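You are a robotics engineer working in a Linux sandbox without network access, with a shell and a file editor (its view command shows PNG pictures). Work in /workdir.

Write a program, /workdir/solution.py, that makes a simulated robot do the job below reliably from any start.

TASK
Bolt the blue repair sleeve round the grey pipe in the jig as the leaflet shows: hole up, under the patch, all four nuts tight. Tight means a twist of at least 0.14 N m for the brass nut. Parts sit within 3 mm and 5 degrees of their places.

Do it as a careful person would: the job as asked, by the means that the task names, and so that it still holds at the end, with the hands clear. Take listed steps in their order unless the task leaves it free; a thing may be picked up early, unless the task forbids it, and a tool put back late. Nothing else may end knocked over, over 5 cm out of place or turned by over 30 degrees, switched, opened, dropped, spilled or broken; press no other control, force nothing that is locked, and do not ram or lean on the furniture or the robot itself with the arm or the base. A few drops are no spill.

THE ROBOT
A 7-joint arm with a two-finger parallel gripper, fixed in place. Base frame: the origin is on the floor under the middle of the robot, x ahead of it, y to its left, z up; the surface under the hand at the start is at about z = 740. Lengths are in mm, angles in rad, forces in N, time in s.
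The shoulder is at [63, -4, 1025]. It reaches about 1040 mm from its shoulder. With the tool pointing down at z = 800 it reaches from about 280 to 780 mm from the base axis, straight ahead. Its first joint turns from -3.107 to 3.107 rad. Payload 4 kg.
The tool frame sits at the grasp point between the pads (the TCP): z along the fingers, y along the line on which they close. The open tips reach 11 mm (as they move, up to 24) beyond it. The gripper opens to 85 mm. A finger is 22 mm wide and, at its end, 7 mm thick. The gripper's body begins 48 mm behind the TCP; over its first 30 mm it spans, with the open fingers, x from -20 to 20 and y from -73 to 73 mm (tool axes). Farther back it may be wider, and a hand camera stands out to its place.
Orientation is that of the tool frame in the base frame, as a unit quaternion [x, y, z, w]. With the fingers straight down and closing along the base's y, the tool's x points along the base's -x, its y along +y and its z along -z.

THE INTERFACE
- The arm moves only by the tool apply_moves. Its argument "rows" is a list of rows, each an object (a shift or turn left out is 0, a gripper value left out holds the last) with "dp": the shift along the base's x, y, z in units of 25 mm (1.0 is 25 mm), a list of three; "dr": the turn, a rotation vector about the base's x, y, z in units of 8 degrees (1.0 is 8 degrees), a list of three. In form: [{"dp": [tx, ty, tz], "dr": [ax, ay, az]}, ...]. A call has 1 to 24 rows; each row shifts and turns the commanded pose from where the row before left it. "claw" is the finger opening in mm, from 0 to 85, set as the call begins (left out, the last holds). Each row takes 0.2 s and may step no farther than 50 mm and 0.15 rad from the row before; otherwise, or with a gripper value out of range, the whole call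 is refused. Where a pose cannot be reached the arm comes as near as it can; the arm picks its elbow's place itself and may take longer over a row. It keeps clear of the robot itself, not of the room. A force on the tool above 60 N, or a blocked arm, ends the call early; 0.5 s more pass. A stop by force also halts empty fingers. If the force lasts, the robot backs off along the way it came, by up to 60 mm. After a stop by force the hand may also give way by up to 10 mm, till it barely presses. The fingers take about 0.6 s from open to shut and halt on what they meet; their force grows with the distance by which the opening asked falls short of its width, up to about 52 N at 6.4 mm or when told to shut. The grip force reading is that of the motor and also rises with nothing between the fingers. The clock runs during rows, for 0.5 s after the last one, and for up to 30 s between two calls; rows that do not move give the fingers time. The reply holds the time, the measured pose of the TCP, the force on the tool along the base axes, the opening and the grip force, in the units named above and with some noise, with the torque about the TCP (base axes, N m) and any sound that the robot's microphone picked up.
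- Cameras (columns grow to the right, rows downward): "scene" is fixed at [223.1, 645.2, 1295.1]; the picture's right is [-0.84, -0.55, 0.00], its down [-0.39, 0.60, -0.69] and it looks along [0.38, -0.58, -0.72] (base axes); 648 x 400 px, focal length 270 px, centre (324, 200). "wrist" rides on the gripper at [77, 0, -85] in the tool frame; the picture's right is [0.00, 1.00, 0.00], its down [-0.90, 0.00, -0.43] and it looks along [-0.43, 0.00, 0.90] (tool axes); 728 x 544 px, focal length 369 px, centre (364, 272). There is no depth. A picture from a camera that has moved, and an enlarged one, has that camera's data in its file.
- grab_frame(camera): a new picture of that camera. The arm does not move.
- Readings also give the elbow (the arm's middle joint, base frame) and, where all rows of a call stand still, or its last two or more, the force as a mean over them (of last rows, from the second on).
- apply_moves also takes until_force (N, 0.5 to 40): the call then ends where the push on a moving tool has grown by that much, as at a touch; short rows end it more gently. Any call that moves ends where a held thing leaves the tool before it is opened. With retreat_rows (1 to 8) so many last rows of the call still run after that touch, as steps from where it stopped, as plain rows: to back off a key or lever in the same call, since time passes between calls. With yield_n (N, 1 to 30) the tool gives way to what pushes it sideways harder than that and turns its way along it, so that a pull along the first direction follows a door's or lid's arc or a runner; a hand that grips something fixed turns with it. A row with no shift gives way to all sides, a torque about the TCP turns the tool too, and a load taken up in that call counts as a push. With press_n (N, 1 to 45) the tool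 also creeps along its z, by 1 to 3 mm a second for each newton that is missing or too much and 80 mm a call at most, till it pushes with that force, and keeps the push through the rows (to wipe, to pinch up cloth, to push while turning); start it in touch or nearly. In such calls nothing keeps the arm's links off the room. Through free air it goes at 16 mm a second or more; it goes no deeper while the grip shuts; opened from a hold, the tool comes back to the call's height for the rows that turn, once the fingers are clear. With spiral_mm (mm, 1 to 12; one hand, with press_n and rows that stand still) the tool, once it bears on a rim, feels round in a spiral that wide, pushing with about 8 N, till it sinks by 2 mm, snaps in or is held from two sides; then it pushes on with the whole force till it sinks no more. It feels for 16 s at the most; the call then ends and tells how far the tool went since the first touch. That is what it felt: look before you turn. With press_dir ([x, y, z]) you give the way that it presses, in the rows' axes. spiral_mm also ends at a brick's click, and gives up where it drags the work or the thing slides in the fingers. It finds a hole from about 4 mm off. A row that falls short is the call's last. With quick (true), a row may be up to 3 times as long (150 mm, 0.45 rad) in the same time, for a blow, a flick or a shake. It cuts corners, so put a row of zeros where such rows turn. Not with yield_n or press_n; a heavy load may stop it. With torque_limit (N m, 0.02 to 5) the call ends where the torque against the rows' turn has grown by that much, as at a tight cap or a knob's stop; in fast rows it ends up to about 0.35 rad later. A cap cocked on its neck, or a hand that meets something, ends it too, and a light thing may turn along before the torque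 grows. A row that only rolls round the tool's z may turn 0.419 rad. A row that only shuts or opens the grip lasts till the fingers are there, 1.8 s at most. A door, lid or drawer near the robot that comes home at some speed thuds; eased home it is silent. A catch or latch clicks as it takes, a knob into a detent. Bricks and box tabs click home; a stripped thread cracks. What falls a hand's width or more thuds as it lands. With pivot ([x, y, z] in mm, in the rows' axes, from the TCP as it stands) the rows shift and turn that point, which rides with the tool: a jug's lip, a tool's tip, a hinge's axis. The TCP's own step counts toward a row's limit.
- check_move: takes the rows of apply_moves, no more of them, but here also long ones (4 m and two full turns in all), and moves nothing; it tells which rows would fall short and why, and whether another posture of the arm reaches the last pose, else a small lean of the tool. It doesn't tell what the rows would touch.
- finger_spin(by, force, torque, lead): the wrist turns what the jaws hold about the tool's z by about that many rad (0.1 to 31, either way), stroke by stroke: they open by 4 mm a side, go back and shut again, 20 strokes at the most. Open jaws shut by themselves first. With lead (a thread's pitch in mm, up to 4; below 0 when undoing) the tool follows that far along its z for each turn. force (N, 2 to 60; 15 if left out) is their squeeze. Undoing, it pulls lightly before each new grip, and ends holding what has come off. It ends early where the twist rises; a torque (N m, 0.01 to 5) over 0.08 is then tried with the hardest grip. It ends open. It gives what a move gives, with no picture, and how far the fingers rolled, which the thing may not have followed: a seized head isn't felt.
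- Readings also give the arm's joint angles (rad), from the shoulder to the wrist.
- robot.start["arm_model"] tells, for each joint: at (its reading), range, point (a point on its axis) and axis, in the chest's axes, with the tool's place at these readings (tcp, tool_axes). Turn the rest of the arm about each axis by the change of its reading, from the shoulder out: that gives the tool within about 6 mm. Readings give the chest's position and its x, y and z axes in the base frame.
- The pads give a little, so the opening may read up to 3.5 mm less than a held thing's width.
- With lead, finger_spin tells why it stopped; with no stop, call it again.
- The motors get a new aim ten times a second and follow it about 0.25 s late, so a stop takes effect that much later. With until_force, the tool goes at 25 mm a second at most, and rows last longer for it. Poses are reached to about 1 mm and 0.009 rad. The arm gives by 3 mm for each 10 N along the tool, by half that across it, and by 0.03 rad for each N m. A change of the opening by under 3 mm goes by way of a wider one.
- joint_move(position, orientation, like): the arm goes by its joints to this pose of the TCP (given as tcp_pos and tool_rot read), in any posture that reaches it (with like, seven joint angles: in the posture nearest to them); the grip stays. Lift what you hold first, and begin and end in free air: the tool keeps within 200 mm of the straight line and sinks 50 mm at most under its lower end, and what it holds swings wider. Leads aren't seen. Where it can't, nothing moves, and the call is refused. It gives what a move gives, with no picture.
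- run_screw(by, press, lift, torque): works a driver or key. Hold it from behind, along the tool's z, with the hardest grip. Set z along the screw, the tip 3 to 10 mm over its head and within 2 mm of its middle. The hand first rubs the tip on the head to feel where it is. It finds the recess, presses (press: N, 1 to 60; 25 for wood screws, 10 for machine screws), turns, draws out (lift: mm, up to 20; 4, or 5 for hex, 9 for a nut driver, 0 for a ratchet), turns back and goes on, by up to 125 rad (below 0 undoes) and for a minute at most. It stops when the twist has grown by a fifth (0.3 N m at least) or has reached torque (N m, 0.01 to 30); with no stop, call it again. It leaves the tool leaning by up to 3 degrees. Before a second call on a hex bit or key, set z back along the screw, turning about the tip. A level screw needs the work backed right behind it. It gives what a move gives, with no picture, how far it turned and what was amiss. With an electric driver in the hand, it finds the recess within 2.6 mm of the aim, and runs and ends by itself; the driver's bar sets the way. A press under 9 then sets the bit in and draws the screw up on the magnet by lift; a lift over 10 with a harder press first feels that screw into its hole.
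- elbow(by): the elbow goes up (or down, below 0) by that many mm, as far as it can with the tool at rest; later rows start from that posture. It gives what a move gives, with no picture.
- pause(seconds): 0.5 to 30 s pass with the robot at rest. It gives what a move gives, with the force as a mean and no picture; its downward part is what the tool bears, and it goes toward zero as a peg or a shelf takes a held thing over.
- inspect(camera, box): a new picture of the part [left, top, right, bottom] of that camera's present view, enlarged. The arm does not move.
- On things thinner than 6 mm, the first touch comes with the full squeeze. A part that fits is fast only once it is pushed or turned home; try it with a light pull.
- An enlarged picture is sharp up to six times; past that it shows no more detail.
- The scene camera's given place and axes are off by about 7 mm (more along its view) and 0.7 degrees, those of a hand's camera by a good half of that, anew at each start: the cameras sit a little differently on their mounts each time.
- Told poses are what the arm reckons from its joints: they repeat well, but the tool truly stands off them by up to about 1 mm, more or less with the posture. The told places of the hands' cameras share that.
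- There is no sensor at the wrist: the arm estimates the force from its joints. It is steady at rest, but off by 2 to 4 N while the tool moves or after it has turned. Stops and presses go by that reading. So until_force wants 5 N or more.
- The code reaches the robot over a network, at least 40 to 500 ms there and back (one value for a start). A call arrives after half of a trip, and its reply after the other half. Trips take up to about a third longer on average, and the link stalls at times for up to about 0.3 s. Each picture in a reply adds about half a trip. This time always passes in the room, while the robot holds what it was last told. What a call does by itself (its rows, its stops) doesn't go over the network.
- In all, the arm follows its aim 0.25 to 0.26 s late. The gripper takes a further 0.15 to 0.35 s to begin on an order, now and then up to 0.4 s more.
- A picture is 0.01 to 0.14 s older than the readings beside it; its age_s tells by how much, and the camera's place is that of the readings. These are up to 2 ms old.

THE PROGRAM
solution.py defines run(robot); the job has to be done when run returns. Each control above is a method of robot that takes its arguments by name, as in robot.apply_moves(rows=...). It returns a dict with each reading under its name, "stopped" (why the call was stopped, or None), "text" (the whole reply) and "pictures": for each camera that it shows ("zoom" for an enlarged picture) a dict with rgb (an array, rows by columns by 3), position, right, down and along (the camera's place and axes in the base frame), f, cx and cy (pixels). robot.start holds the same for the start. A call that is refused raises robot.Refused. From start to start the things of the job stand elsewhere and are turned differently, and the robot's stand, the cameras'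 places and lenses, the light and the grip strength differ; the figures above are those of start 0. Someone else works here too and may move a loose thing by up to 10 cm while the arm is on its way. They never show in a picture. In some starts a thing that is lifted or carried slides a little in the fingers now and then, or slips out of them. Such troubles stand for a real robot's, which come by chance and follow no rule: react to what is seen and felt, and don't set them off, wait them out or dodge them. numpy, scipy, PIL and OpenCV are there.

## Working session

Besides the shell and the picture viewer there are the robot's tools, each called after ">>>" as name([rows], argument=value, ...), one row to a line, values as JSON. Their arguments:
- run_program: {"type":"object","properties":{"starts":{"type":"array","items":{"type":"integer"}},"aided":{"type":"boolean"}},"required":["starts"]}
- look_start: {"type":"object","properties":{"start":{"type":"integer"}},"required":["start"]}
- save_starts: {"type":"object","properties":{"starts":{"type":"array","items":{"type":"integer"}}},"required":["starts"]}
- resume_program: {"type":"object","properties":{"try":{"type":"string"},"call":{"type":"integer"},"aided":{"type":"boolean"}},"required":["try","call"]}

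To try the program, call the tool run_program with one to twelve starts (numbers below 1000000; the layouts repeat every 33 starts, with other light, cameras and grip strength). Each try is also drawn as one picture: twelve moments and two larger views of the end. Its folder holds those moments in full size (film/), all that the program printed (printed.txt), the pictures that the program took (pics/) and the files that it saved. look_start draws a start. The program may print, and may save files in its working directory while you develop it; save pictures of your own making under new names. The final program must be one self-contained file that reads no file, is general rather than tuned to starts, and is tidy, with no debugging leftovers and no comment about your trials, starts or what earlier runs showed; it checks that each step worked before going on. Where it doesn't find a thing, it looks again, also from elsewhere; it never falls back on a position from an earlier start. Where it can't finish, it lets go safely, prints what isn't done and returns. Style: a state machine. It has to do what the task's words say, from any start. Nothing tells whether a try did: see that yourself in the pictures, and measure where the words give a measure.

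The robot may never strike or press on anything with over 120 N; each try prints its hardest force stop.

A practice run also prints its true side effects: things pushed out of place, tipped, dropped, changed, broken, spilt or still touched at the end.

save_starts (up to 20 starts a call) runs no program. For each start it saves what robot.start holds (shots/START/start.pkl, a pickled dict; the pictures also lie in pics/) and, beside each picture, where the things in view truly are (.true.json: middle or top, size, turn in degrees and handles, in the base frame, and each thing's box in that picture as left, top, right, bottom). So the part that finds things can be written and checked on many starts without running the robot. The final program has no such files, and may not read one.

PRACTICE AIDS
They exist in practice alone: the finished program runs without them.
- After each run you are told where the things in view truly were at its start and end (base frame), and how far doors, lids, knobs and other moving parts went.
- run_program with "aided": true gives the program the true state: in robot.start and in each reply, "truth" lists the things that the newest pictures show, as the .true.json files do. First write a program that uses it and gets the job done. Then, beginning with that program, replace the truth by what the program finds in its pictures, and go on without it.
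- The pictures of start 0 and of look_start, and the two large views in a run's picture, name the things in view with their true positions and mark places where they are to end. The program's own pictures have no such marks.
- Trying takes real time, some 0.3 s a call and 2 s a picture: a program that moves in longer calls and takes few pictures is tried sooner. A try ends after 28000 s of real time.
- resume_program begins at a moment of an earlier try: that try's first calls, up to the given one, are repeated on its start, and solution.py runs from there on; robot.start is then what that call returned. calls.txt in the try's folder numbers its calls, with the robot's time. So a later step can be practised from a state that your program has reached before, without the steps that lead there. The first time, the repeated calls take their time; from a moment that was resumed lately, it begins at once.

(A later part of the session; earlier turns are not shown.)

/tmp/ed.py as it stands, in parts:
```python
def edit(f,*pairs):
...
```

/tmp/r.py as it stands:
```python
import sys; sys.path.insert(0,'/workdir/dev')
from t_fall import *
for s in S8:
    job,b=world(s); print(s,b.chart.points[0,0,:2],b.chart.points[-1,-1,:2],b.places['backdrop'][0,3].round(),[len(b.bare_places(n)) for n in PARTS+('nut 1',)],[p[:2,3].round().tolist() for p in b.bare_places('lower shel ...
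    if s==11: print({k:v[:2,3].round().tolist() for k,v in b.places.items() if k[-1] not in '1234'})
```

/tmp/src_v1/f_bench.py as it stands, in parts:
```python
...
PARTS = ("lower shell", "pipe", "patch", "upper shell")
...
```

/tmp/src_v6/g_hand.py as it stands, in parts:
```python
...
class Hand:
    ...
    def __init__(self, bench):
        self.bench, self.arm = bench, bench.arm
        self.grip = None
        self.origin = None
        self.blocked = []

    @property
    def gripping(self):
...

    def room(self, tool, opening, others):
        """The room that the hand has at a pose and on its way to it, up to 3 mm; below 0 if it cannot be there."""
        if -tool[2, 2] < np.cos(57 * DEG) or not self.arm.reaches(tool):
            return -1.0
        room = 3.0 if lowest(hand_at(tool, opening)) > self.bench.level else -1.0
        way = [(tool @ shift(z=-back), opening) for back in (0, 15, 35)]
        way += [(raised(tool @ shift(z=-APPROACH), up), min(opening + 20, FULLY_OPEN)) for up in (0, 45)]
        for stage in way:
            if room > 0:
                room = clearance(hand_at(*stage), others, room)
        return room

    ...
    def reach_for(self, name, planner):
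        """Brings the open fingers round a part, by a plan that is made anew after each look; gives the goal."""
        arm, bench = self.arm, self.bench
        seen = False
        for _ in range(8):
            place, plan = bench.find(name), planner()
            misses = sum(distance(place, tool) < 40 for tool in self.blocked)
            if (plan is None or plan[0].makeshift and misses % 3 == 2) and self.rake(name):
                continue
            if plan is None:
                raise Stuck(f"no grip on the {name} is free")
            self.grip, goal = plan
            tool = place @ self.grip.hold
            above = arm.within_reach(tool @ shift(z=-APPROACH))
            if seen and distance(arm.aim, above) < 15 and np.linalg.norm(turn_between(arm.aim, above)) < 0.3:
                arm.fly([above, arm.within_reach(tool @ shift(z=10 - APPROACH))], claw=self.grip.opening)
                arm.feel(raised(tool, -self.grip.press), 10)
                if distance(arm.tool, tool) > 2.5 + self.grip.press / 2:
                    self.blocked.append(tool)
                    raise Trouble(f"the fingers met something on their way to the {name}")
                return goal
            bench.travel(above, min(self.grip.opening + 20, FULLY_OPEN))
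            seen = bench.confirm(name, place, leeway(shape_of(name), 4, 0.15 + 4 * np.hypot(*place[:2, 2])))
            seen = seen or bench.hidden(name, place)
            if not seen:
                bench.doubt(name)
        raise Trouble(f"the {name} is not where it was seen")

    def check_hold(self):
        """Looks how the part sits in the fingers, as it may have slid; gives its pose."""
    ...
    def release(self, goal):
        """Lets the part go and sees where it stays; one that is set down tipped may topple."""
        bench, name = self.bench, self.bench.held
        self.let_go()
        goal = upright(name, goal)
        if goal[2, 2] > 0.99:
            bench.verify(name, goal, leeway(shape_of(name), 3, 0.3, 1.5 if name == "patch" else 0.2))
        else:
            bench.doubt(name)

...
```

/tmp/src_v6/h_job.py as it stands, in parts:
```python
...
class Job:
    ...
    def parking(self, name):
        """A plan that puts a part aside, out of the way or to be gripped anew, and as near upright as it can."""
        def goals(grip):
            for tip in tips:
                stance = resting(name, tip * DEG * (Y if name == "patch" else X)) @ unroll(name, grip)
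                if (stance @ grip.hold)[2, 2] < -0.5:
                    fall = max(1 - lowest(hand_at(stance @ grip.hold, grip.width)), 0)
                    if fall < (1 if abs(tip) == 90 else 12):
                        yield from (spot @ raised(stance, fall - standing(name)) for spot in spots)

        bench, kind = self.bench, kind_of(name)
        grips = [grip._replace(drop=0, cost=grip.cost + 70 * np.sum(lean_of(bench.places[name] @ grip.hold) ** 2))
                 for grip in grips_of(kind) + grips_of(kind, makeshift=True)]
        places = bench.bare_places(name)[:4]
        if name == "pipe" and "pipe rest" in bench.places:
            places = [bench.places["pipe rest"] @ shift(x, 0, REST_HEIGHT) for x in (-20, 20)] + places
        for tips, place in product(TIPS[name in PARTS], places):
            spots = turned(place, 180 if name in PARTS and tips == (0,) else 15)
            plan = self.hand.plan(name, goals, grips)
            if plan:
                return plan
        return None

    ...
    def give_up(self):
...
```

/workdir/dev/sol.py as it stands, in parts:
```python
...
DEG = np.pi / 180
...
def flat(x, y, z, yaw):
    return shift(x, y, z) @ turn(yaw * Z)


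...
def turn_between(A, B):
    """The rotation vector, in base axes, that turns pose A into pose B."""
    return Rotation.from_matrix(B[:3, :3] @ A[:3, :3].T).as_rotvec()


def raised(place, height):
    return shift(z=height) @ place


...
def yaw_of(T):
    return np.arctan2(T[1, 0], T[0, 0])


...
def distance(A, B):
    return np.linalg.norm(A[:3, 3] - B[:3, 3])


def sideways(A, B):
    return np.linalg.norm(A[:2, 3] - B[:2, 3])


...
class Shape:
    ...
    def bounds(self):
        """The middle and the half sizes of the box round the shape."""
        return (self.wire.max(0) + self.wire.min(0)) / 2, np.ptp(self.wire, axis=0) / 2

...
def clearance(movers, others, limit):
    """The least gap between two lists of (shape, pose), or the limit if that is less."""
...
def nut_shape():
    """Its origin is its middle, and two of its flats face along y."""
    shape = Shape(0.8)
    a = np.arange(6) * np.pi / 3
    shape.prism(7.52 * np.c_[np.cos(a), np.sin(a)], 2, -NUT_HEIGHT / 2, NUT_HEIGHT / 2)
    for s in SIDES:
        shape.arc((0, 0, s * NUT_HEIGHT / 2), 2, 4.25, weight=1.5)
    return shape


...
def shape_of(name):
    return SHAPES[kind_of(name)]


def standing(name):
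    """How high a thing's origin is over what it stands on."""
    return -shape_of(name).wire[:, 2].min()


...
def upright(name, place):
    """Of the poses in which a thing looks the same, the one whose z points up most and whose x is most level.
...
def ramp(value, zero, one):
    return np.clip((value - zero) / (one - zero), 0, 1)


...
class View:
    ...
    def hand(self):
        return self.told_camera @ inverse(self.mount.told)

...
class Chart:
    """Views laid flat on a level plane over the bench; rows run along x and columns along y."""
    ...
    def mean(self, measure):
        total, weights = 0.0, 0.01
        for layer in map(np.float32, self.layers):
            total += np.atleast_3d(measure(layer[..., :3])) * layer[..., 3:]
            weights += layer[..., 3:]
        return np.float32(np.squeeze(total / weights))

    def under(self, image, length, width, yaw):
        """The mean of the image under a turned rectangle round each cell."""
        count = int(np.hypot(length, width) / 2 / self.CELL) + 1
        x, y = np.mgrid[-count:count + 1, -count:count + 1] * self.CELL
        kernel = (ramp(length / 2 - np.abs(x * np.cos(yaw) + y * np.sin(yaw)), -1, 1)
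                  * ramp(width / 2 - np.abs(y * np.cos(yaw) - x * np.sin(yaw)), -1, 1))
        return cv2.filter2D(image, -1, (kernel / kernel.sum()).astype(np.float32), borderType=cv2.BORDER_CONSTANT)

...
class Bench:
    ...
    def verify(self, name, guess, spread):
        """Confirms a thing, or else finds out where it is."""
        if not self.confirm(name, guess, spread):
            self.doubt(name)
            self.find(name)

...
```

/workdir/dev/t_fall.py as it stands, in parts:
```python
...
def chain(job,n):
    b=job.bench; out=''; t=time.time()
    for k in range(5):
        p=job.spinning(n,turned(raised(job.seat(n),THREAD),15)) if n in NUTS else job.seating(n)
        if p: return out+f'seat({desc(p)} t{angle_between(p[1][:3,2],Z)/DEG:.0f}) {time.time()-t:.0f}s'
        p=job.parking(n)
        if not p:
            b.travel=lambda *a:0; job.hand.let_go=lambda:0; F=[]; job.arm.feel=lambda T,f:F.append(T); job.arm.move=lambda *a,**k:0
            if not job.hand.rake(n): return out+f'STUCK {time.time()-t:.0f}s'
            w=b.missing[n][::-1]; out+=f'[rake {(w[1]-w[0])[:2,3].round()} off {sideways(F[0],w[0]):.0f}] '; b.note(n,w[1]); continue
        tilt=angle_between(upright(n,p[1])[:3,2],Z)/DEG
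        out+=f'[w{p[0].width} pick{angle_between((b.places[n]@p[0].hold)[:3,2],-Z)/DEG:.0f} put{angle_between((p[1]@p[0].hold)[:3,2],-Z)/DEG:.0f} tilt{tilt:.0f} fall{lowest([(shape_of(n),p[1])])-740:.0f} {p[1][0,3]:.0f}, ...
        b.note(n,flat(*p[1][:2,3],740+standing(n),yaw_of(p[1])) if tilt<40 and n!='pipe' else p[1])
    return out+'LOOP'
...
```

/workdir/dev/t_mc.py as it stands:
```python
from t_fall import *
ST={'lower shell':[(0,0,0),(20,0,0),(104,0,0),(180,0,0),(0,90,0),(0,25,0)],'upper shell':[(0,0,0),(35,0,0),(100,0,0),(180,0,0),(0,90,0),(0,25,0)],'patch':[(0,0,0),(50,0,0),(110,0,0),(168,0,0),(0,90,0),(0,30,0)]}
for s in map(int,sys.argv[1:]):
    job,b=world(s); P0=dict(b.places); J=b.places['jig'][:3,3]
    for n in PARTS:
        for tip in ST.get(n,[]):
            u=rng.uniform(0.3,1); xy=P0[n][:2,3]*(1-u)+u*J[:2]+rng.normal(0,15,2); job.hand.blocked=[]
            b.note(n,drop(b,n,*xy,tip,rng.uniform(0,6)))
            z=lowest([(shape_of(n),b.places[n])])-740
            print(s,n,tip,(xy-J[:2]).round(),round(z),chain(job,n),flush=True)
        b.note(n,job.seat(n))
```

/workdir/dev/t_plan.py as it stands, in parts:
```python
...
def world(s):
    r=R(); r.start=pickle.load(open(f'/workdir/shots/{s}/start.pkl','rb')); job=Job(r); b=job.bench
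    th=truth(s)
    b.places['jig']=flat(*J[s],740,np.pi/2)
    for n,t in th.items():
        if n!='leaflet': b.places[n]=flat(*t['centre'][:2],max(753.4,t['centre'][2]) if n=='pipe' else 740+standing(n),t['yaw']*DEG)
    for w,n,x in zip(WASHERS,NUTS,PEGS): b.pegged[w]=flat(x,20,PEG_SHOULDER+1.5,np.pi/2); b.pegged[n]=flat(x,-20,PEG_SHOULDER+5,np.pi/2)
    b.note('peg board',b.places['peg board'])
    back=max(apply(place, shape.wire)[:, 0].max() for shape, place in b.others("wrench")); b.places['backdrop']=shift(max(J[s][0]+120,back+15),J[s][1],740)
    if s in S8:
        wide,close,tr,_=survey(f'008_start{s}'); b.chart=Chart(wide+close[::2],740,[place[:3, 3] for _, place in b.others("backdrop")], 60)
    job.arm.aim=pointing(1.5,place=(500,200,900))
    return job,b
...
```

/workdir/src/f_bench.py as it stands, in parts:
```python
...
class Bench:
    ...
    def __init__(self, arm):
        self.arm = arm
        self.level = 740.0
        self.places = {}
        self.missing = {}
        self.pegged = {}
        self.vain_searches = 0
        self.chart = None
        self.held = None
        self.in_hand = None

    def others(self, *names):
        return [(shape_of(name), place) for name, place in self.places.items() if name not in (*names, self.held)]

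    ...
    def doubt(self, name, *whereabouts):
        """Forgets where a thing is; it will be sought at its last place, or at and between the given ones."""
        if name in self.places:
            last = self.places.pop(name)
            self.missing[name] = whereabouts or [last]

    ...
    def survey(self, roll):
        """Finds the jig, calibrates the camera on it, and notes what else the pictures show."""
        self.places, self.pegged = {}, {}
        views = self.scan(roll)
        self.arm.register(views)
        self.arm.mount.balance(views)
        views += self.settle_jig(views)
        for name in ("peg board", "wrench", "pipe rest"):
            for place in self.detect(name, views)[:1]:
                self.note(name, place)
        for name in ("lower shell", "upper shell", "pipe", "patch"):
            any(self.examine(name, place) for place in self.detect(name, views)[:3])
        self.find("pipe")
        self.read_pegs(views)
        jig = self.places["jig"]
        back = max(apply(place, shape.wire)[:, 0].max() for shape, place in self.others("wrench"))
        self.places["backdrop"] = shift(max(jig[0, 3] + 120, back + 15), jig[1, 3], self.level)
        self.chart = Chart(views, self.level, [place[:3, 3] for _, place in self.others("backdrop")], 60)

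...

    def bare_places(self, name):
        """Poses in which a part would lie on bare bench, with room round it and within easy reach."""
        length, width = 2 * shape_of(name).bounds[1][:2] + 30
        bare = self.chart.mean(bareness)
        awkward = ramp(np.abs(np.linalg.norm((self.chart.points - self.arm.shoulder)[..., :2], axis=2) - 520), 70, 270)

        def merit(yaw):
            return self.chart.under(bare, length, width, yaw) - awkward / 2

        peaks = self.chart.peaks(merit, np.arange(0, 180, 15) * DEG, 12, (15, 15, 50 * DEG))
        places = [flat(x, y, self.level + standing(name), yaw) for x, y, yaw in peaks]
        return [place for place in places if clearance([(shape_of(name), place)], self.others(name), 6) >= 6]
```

```bash
cd /workdir/dev; export OMP_NUM_THREADS=1 OPENBLAS_NUM_THREADS=1
python3 - <<'E'
from ed import edit
edit('f_bench.py',('    def bare_places(self, name):',None),'''    def bare_places(self, name):
        """Poses in which a part would lie on bare bench, with room round it and within easy reach."""
        length, width = 2 * shape_of(name).bounds[1][:2] + 30
        points = self.chart.points[..., :2]
        bare = self.chart.mean(bareness) * (points[..., 0] < self.places["backdrop"][0, 3])
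        for part, place in self.first_places.items():
            if part == name or sideways(self.places.get(part, place), place) > 90:
                bare[np.linalg.norm(points - place[:2, 3], axis=2) < 45] = 0.9
        awkward = ramp(np.abs(np.linalg.norm(points - self.arm.shoulder[:2], axis=2) - 520), 70, 270)

        def merit(yaw):
            return self.chart.under(bare, length, width, yaw) - awkward / 2

        peaks = self.chart.peaks(merit, np.arange(0, 180, 15) * DEG, 40, (25, 25, 50 * DEG))
        places = [flat(x, y, self.level + standing(name), yaw) for x, y, yaw in peaks]
        return [place for place in places if clearance([(shape_of(name), place)], self.others(name), 6) >= 6]
''',
'        self.missing = {}\n','        self.first_places = {}\n        self.missing = {}\n',
'        self.chart = Chart(views, self.level, [place','''        self.first_places = {name: place for name, place in self.places.items() if name in PARTS}
        self.chart = Chart(views, self.level, [place''')
edit('g_hand.py','        self.blocked = []\n','        self.blocked = []\n        self.tipped = []\n',
'''        else:
            bench.doubt(name)

    def transfer''','''        else:
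            self.tipped.append(goal)
            bench.doubt(name)

    def transfer''',
'    def room(self, tool','''    def untried(self, goal):
        """Whether no tipped part has been set down at about that pose before, which would mean going in circles."""
        return not any(distance(goal, old) < 30 and np.linalg.norm(turn_between(goal, old)) < 1 for old in self.tipped)

    def room(self, tool''')
edit('h_job.py','''                        yield from (spot @ raised(stance, fall - standing(name)) for spot in spots)''','''                        yield from filter(self.hand.untried, spots @ raised(stance, fall - standing(name)))''',
'places = bench.bare_places(name)[:4]','places = bench.bare_places(name)[:5]')
E
sed -i "s/    back=max(apply(place, shape.wire)/    b.first_places={n:b.places[n] for n in PARTS}\n    back=max(apply(place, shape.wire)/" t_plan.py
cd ..; ./build.sh; cd dev; timeout 200 python3 /tmp/r.py
(timeout 450 python3 t_mc.py 8 3 > /tmp/m1.txt 2>&1 &); timeout 450 python3 t_mc.py 4 11 > /tmp/m2.txt 2>&1; sleep 15; cat /tmp/m1.txt /tmp/m2.txt | grep -c seat; cat /tmp/m1.txt /tmp/m2.txt | grep -v seat | cut -c1-200
```

```text
0 [348.  28.] [774. 570.] 725.0 [29, 3, 39, 28, 40] [[394.0, 300.0], [402.0, 292.0], [402.0, 274.0], [490.0, 132.0]]
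1 [279.98   0.  ] [715.98 488.  ] 675.0 [17, 12, 40, 18, 40] [[426.0, 416.0], [464.0, 56.0], [434.0, 426.0], [458.0, 44.0]]
3 [418.  16.] [882. 538.] 852.0 [38, 19, 38, 27, 40] [[502.0, 72.0], [506.0, 60.0], [498.0, 98.0], [528.0, 72.0]]
4 [390.  16.] [818. 686.] 807.0 [36, 34, 40, 38, 40] [[454.0, 438.0], [466.0, 428.0], [454.0, 464.0], [466.0, 454.0]]
5 [417. -11.] [851. 513.] 844.0 [33, 13, 23, 16, 40] [[497.0, 45.0], [501.0, 71.0], [523.0, 65.0], [547.0, 73.0]]
6 [399.44  29.  ] [809.44 539.  ] 779.0 [29, 3, 38, 24, 40] [[503.0, 131.0], [503.0, 73.0], [511.0, 155.0], [503.0, 85.0]]
7 [415.  97.] [803. 647.] 775.0 [36, 10, 36, 20, 40] [[459.0, 205.0], [477.0, 169.0], [479.0, 159.0], [485.0, 185.0]]
8 [314.92  -7.  ] [688.92 489.  ] 675.0 [4, 9, 38, 10, 40] [[345.0, 379.0], [333.0, 399.0], [333.0, 425.0], [333.0, 371.0]]
11 [331. -69.] [709. 463.] 675.0 [13, 12, 35, 18, 40] [[447.0, 9.0], [437.0, 13.0], [439.0, -15.0], [429.0, -11.0]]
{'jig': [555.0, 180.0], 'lower shell': [396.0, 1.0], 'pipe': [504.0, 405.0], 'patch': [391.0, 310.0], 'upper shell': [539.0, -9.0], 'wrench': [650.0, 19.0], 'peg board': [444.0, 171.0], 'pipe rest': [516.0, 368.0], 'backdrop': [675.0, 180.0]}
13 [334.96  11.  ] [720.96 551.  ] 725.0 [31, 15, 40, 37, 40] [[469.0, 215.0], [471.0, 211.0], [471.0, 203.0], [499.0, 205.0]]
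15 [393.  56.] [809. 660.] 786.0 [34, 29, 40, 34, 40] [[437.0, 244.0], [437.0, 270.0], [437.0, 296.0], [437.0, 448.0]]
20 [449.96 -44.  ] [885.96 488.  ] 825.0 [39, 15, 40, 27, 40] [[554.0, 146.0], [558.0, 148.0], [564.0, 148.0], [536.0, 130.0]]
68
3 lower shell (104, 0, 0) [ -53. -106.] 10 [w59.6 pick16 put30 tilt90 fall0 527,79] [w59.6 pick45 put45 tilt90 fall0 527,79] [w59.6 pick45 put45 tilt90 fall0 527,79] [w59.6 pick45 put45 tilt90 fall0 5
3 upper shell (0, 90, 0) [-15. -10.] 62 [rake [-19. -11.] off 9] [rake [-19. -11.] off 9] [rake [-19. -11.] off 9] [rake [-21.  -6.] off 9] [rake [-19. -11.] off 9] LOOP
4 patch (110, 0, 0) [47. 14.] 62 [rake [-11. -19.] off 7] [w56 pick20 put50 tilt180 fall-0 440,442] [w32.5 pick0 put0 tilt180 fall-0 440,442] [w32.5 pick0 put0 tilt180 fall-0 440,442] [w32.5 pick0 put
4 upper shell (180, 0, 0) [ -47. -135.] 33 [w60 pick0 put0 tilt180 fall0 454,438] [w60 pick0 put0 tilt180 fall0 454,438] [w60 pick0 put0 tilt180 fall0 454,438] [w60 pick0 put0 tilt180 fall0 454,438] [
```

```bash
cd /workdir/dev; export OMP_NUM_THREADS=1 OPENBLAS_NUM_THREADS=1
python3 - <<'E'
from ed import edit
edit('g_hand.py','''        goal = upright(name, goal)
        if goal[2, 2] > 0.99:
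            bench.verify(name, goal, leeway''','''        place = upright(name, goal)
        if place[2, 2] > 0.99:
            bench.verify(name, place, leeway''')
s=open('t_fall.py').read()
s=s.replace("        out+=f'[w{","        if tilt>8: job.hand.tipped.append(p[1])\n        out+=f'[w{").replace("{p[1][1,3]:.0f}] '","{p[1][1,3]:.0f} y{yaw_of(p[1])/DEG:.0f}] '").replace('range(5)','range(6)')
open('t_fall.py','w').write(s)
E
cd ..; ./build.sh; cd dev
(timeout 450 python3 t_mc.py 8 3 > /tmp/m1.txt 2>&1 &); timeout 450 python3 t_mc.py 4 11 > /tmp/m2.txt 2>&1; sleep 15; cat /tmp/m1.txt /tmp/m2.txt | grep -c seat; cat /tmp/m1.txt /tmp/m2.txt | awk 'gsub(/\[w/,"[w")>2' | sed 's/pick/p/g;s/put/q/g;s/ fall-*[0-9]*//g'| cut -c1-330
```

```text
71
8 patch (110, 0, 0) [ 8. 39.] 46 [w56 p45 q25 tilt180 357,431 y15] [w32.5 p35 q55 tilt90 352,439 y120] [w32.5 p50 q40 tilt0 357,431 y180] seat(c0 w56 op64 lean0 t0) 57s
8 patch (168, 0, 0) [-73.  64.] 10 [w32.5 p12 q0 tilt180 357,431 y-105] [w32.5 p35 q55 tilt90 366,429 y165] [w32.5 p45 q45 tilt0 357,431 y180] seat(c0 w56 op64 lean0 t0) 64s
8 upper shell (180, 0, 0) [ -22. -138.] 33 [w60 p0 q0 tilt180 359,405 y-45] [w60 p35 q55 tilt90 351,412 y-135] [w60 p45 q45 tilt0 359,405 y180] seat(c0 w76.3 op84.3 lean0 t0) 7s
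3 lower shell (104, 0, 0) [ -53. -106.] 10 [w59.6 p16 q30 tilt90 527,79 y-75] [w59.6 p45 q45 tilt90 489,95 y30] [w59.6 p45 q45 tilt0 502,72 y180] seat(c0 w59.6 op67.6 lean0 t0) 3s
3 lower shell (180, 0, 0) [ -59. -111.] 32 [w59.6 p0 q0 tilt180 502,72 y120] [w59.6 p35 q55 tilt90 515,49 y-150] [w59.6 p45 q45 tilt0 502,72 y180] seat(c0 w59.6 op67.6 lean0 t0) 16s
4 patch (110, 0, 0) [47. 14.] 62 [rake [-11. -19.] off 7] [w56 p20 q50 tilt180 440,442 y75] [w32.5 p0 q0 tilt180 440,442 y135] [w32.5 p35 q55 tilt90 448,437 y-30] [w32.5 p55 q35 tilt0 454,434 y180] seat(c0 w56 op64 lean0 t0) 114s
4 upper shell (180, 0, 0) [ -47. -135.] 33 [w60 p0 q0 tilt180 454,438 y-45] [w60 p0 q0 tilt180 454,438 y15] [w60 p40 q50 tilt90 463,433 y60] [w60 p55 q35 tilt0 454,438 y180] seat(c0 w76.3 op84.3 lean0 t0) 19s
11 patch (110, 0, 0) [-70.  47.] 29 [w56 p45 q25 tilt180 391,305 y15] [w32.5 p35 q55 tilt90 386,313 y120] [w32.5 p55 q35 tilt0 391,305 y15] seat(c0 w56 op64 lean0 t0) 39s
```

```bash
cd /workdir; awk 'length>120' src/*.py; cat build.sh; cat src/a_geometry.py; python3 - <<'E'
import re,ast
s=open('/workdir/solution.py').read(); t=ast.parse(s)
names=set()
for n in ast.walk(t):
    if isinstance(n,(ast.FunctionDef,ast.ClassDef)): names.add(n.name)
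    elif isinstance(n,ast.Name) and isinstance(n.ctx,ast.Store): names.add(n.id)
    elif isinstance(n,ast.Attribute) and isinstance(n.ctx,ast.Store): names.add(n.attr)
    elif isinstance(n,ast.alias): names.add(n.asname or n.name)
    elif isinstance(n,ast.arg): names.add(n.arg)
print([n for n in names if len(re.findall(r'\b'+n+r'\b',s))<2])
E
```

```text
#!/bin/bash
# build.sh [dev files...]: dev/sol.py is always the plain concatenation; solution.py gets the dev files appended
cd /workdir; cat src/[a-z]_*.py > dev/sol.py; cat dev/sol.py "$@" > solution.py; python3 -c "import ast;ast.parse(open('solution.py').read())"
from collections import Counter, namedtuple
from contextlib import suppress
from functools import cached_property, lru_cache
from itertools import dropwhile, product

import cv2
import numpy as np
from scipy.spatial.transform import Rotation

DEG = np.pi / 180
X, Y, Z = np.eye(3)


# ---------------------------------------------------------------- poses

def unit(v):
    v = np.asarray(v, float)
    return v / (np.linalg.norm(v, axis=-1, keepdims=True) + 1e-12)


def wrap(angle, period=2 * np.pi):
    return (angle + period / 2) % period - period / 2


def pose(rotation=np.eye(3), place=(0, 0, 0)):
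    T = np.eye(4)
    T[:3, :3], T[:3, 3] = rotation, place
    return T


def shift(x=0.0, y=0.0, z=0.0):
    return pose(place=(x, y, z))


def turn(vector):
    return pose(cv2.Rodrigues(np.array(vector, float))[0])


def flat(x, y, z, yaw):
    return shift(x, y, z) @ turn(yaw * Z)


def nudge(six):
    """The pose of a shift (first three numbers) and a turn (last three); for rows of six, one pose each."""
    six = np.asarray(six, float)
    T = np.tile(np.eye(4), (*six.shape[:-1], 1, 1))
    T[..., :3, :3], T[..., :3, 3] = Rotation.from_rotvec(six[..., 3:6]).as_matrix(), six[..., :3]
    return T


def inverse(T):
    return pose(T[:3, :3].T, -T[:3, :3].T @ T[:3, 3])


def apply(T, points):
    return np.asarray(points, float) @ T[:3, :3].T + T[:3, 3]


def apply_each(poses, points):
    return points @ poses[:, :3, :3].transpose(0, 2, 1) + poses[:, None, :3, 3]


def turn_between(A, B):
    """The rotation vector, in base axes, that turns pose A into pose B."""
    return Rotation.from_matrix(B[:3, :3] @ A[:3, :3].T).as_rotvec()


def raised(place, height):
    return shift(z=height) @ place


def about(point, vector):
    """A turn by the rotation vector about a line through the point."""
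    return shift(*point) @ turn(vector) @ shift(*-np.asarray(point))


def yaw_of(T):
    return np.arctan2(T[1, 0], T[0, 0])


def angle_between(a, b):
    return np.arccos(np.clip(unit(a) @ unit(b), -1, 1))


def swing(a, b):
    """The shortest rotation vector that takes direction a to direction b."""
    return unit(np.cross(a, b)) * angle_between(a, b)


def distance(A, B):
    return np.linalg.norm(A[:3, 3] - B[:3, 3])


def sideways(A, B):
    return np.linalg.norm(A[:2, 3] - B[:2, 3])


# ---------------------------------------------------------------- shapes

class Shape:
    """A rigid thing: edges to seek in pictures, and convex solids that hide and obstruct.

    `relief` tells how well an edge shows against the thing itself.
    """

    def __init__(self, spacing=2.5, relief=1.0):
        self.spacing, self.relief = spacing, relief
        self.edges = np.zeros((0, 7))
        self.rods = []
        self.solids = []
        self.corners = []
        self.wire = np.zeros((0, 3))

    def _add(self, points, tangents, weight):
        if weight:
            tangents = np.broadcast_to(tangents, points.shape)
            self.edges = np.vstack([self.edges, np.c_[points, tangents, np.full(len(points), weight)]])

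    def _steps(self, length, least):
        count = max(least, int(length / self.spacing))
        return (np.arange(count)[:, None] + 0.5) / count

    def line(self, a, b, weight=1.0):
        a, b = np.array(a, float), np.array(b, float)
        self._add(a + self._steps(np.linalg.norm(b - a), 1) * (b - a), unit(b - a), weight)

    def arc(self, centre, axis, radius, start=0.0, end=2 * np.pi, weight=1.0):
        u, v = np.eye(3)[(axis + 1) % 3], np.eye(3)[(axis + 2) % 3]
        a = start + self._steps(radius * (end - start), 16) * (end - start)
        self._add(centre + radius * (np.cos(a) * u + np.sin(a) * v), np.cos(a) * v - np.sin(a) * u, weight)

    def prism(self, outline, axis, low, high, weight=1.0):
        """A convex outline, given in the two axes that follow `axis`, drawn out along it."""
        rings = [np.roll(np.c_[np.full(len(outline), h), outline], axis, axis=1).astype(float) for h in (low, high)]
        corners = np.vstack(rings)
        along = np.eye(3)[axis]
        normals = np.vstack([unit(np.cross(np.roll(rings[0], -1, 0) - rings[0], along)), along, along])
        anchors = np.vstack([rings[0], rings[0][0], rings[1][0]])
        normals *= np.sign(np.sum(normals * (anchors - corners.mean(0)), 1))[:, None]
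        self.solids.append((normals, np.sum(normals * anchors, 1)))
        self.corners.append(corners)
        wire = [self.wire, corners]
        for i in range(len(outline)):
            for a, b in [(rings[0][i], rings[1][i])] + [(ring[i - 1], ring[i]) for ring in rings]:
                self.line(a, b, weight)
                wire.append(np.linspace(a, b, int(np.linalg.norm(b - a) / 5) + 2)[1:-1])
        self.wire = np.vstack(wire)

    def box(self, xs, ys, zs, weight=1.0):
        self.prism([(xs[0], ys[0]), (xs[1], ys[0]), (xs[1], ys[1]), (xs[0], ys[1])], 2, *zs, weight)

    def rod(self, centre, axis, low, high, radius, weight=1.0):
        """A round bar; its outline depends on where it is seen from."""
        a = np.arange(12) * np.pi / 6
        self.prism(np.add(centre, radius * np.c_[np.cos(a), np.sin(a)]), axis, low, high, 0)
        self.outline(centre, axis, low, high, radius, weight)

    def outline(self, centre, axis, low, high, radius, weight=1.0, above=-np.inf):
        heights = low + self._steps(high - low, 2) * (high - low)
        spine = np.roll(np.c_[heights, np.tile(centre, (len(heights), 1))], axis, axis=1)
        if weight:
            self.rods.append((spine, np.eye(3)[axis], radius, weight, above))

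    def vault(self, height, inner, outer, half_length, start, end):
        """The solids of a curved wall round a line along x."""
        cuts = np.linspace(start, end, 7)
        for a, b in zip(cuts, cuts[1:]):
            rim = [(inner + 0.5, a), (outer, a), (outer, b), (inner + 0.5, b)]
            self.prism([(r * np.cos(t), height + r * np.sin(t)) for r, t in rim], 0, -half_length, half_length, 0)

    def seen_from(self, eye):
        """Rows of point, tangent and weight: all edges, and the outlines that an eye sees."""
        rows = [self.edges]
        for spine, along, radius, weight, above in self.rods:
            out = eye - spine[0]
            out = out - along * (out @ along)
            cosine = min(radius / np.linalg.norm(out), 1.0)
            for side in (-1, 1):
                offset = radius * (cosine * unit(out) + side * np.sqrt(1 - cosine ** 2) * np.cross(along, unit(out)))
                if spine[0, 2] + offset[2] > above:
                    rows.append(np.c_[spine + offset, np.tile([*along, weight], (len(spine), 1))])
        return np.vstack(rows)

    def sight(self, eye, points):
        """For each point, the share of the way from the eye that is free of the shape: below 1 if it is hidden."""
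        free = np.ones(len(points))
        rays = points - eye
        for normals, offsets in self.solids:
            rate = rays @ normals.T + 1e-9
            t = (offsets - 0.3 - normals @ eye) / rate
            enter = np.where(rate < 0, t, 0).max(1, initial=0)
            free = np.minimum(free, np.where(enter < np.where(rate > 0, t, 1).min(1, initial=1), enter, 1))
        return free

    def gap(self, points):
        """How far each point is outside the shape, at the least; below zero inside it."""
        return np.min([(points @ normals.T - offsets).max(1) for normals, offsets in self.solids], axis=0)

    @cached_property
    def bounds(self):
        """The middle and the half sizes of the box round the shape."""
        return (self.wire.max(0) + self.wire.min(0)) / 2, np.ptp(self.wire, axis=0) / 2

    @cached_property
    def sketch(self):
        """Some points from all over the shape."""
        return self.wire[::1 + len(self.wire) // 150]

    def nearest(self, other, place, limit):
        """The least gap to the edges of another shape at a pose in this one's frame, or the limit if that is less."""
        (middle, half), (its_middle, its_half) = self.bounds, other.bounds
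        if (np.abs(apply(place, its_middle) - middle) > half + limit + np.abs(place[:3, :3]) @ its_half).any():
            return limit
        points = apply(place, other.wire)
        points = points[(np.abs(points - middle) < half + limit).all(1)]
        return min(self.gap(points).min(), limit) if len(points) else limit


def sight(eye, points, things):
    """For each point, the share of the way from the eye that is free of all in a list of (shape, pose)."""
    return np.min([shape.sight(apply(inverse(place), eye), apply(inverse(place), points))
                   for shape, place in things], axis=0)


def lowest(things):
    return min((apply(place, shape.wire)[:, 2].min() for shape, place in things), default=np.inf)


def clearance(movers, others, limit):
    """The least gap between two lists of (shape, pose), or the limit if that is less."""
    least = limit
    for (shape, place), (other, there) in product(movers, others):
        into = inverse(there) @ place
        least = min(least, other.nearest(shape, into, limit), shape.nearest(other, inverse(into), limit))
        if least < 0:
            break
    return least
[]
```

```bash
cd /workdir/dev; python3 - <<'E'
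from ed import edit
edit('g_hand.py','def untried(self, goal)','def fresh(self, goal)')
edit('h_job.py','self.hand.untried','self.hand.fresh')
edit('a_geometry.py','from collections import Counter','''"""Bolts the repair sleeve round the pipe in the jig.

Every thing is modelled by its edges, which are fitted to the wrist camera's pictures; grips are planned against the
same models. The class Job, at the end, is the state machine:

    survey -> clear_jig -> lower_shell -> pipe -> hole_up -> patch -> upper_shell -> washers -> nuts -> tighten
           -> true_up -> finish

A step that does not work leads to recover, and from there back to the work or, if it keeps failing, to give_up.
"""
from collections import Counter''')
E
cd ..; ./build.sh; rm -rf /tmp/src_v7; cp -r src /tmp/src_v7; python3 -c "import solution"
```

```text
(no output)
```

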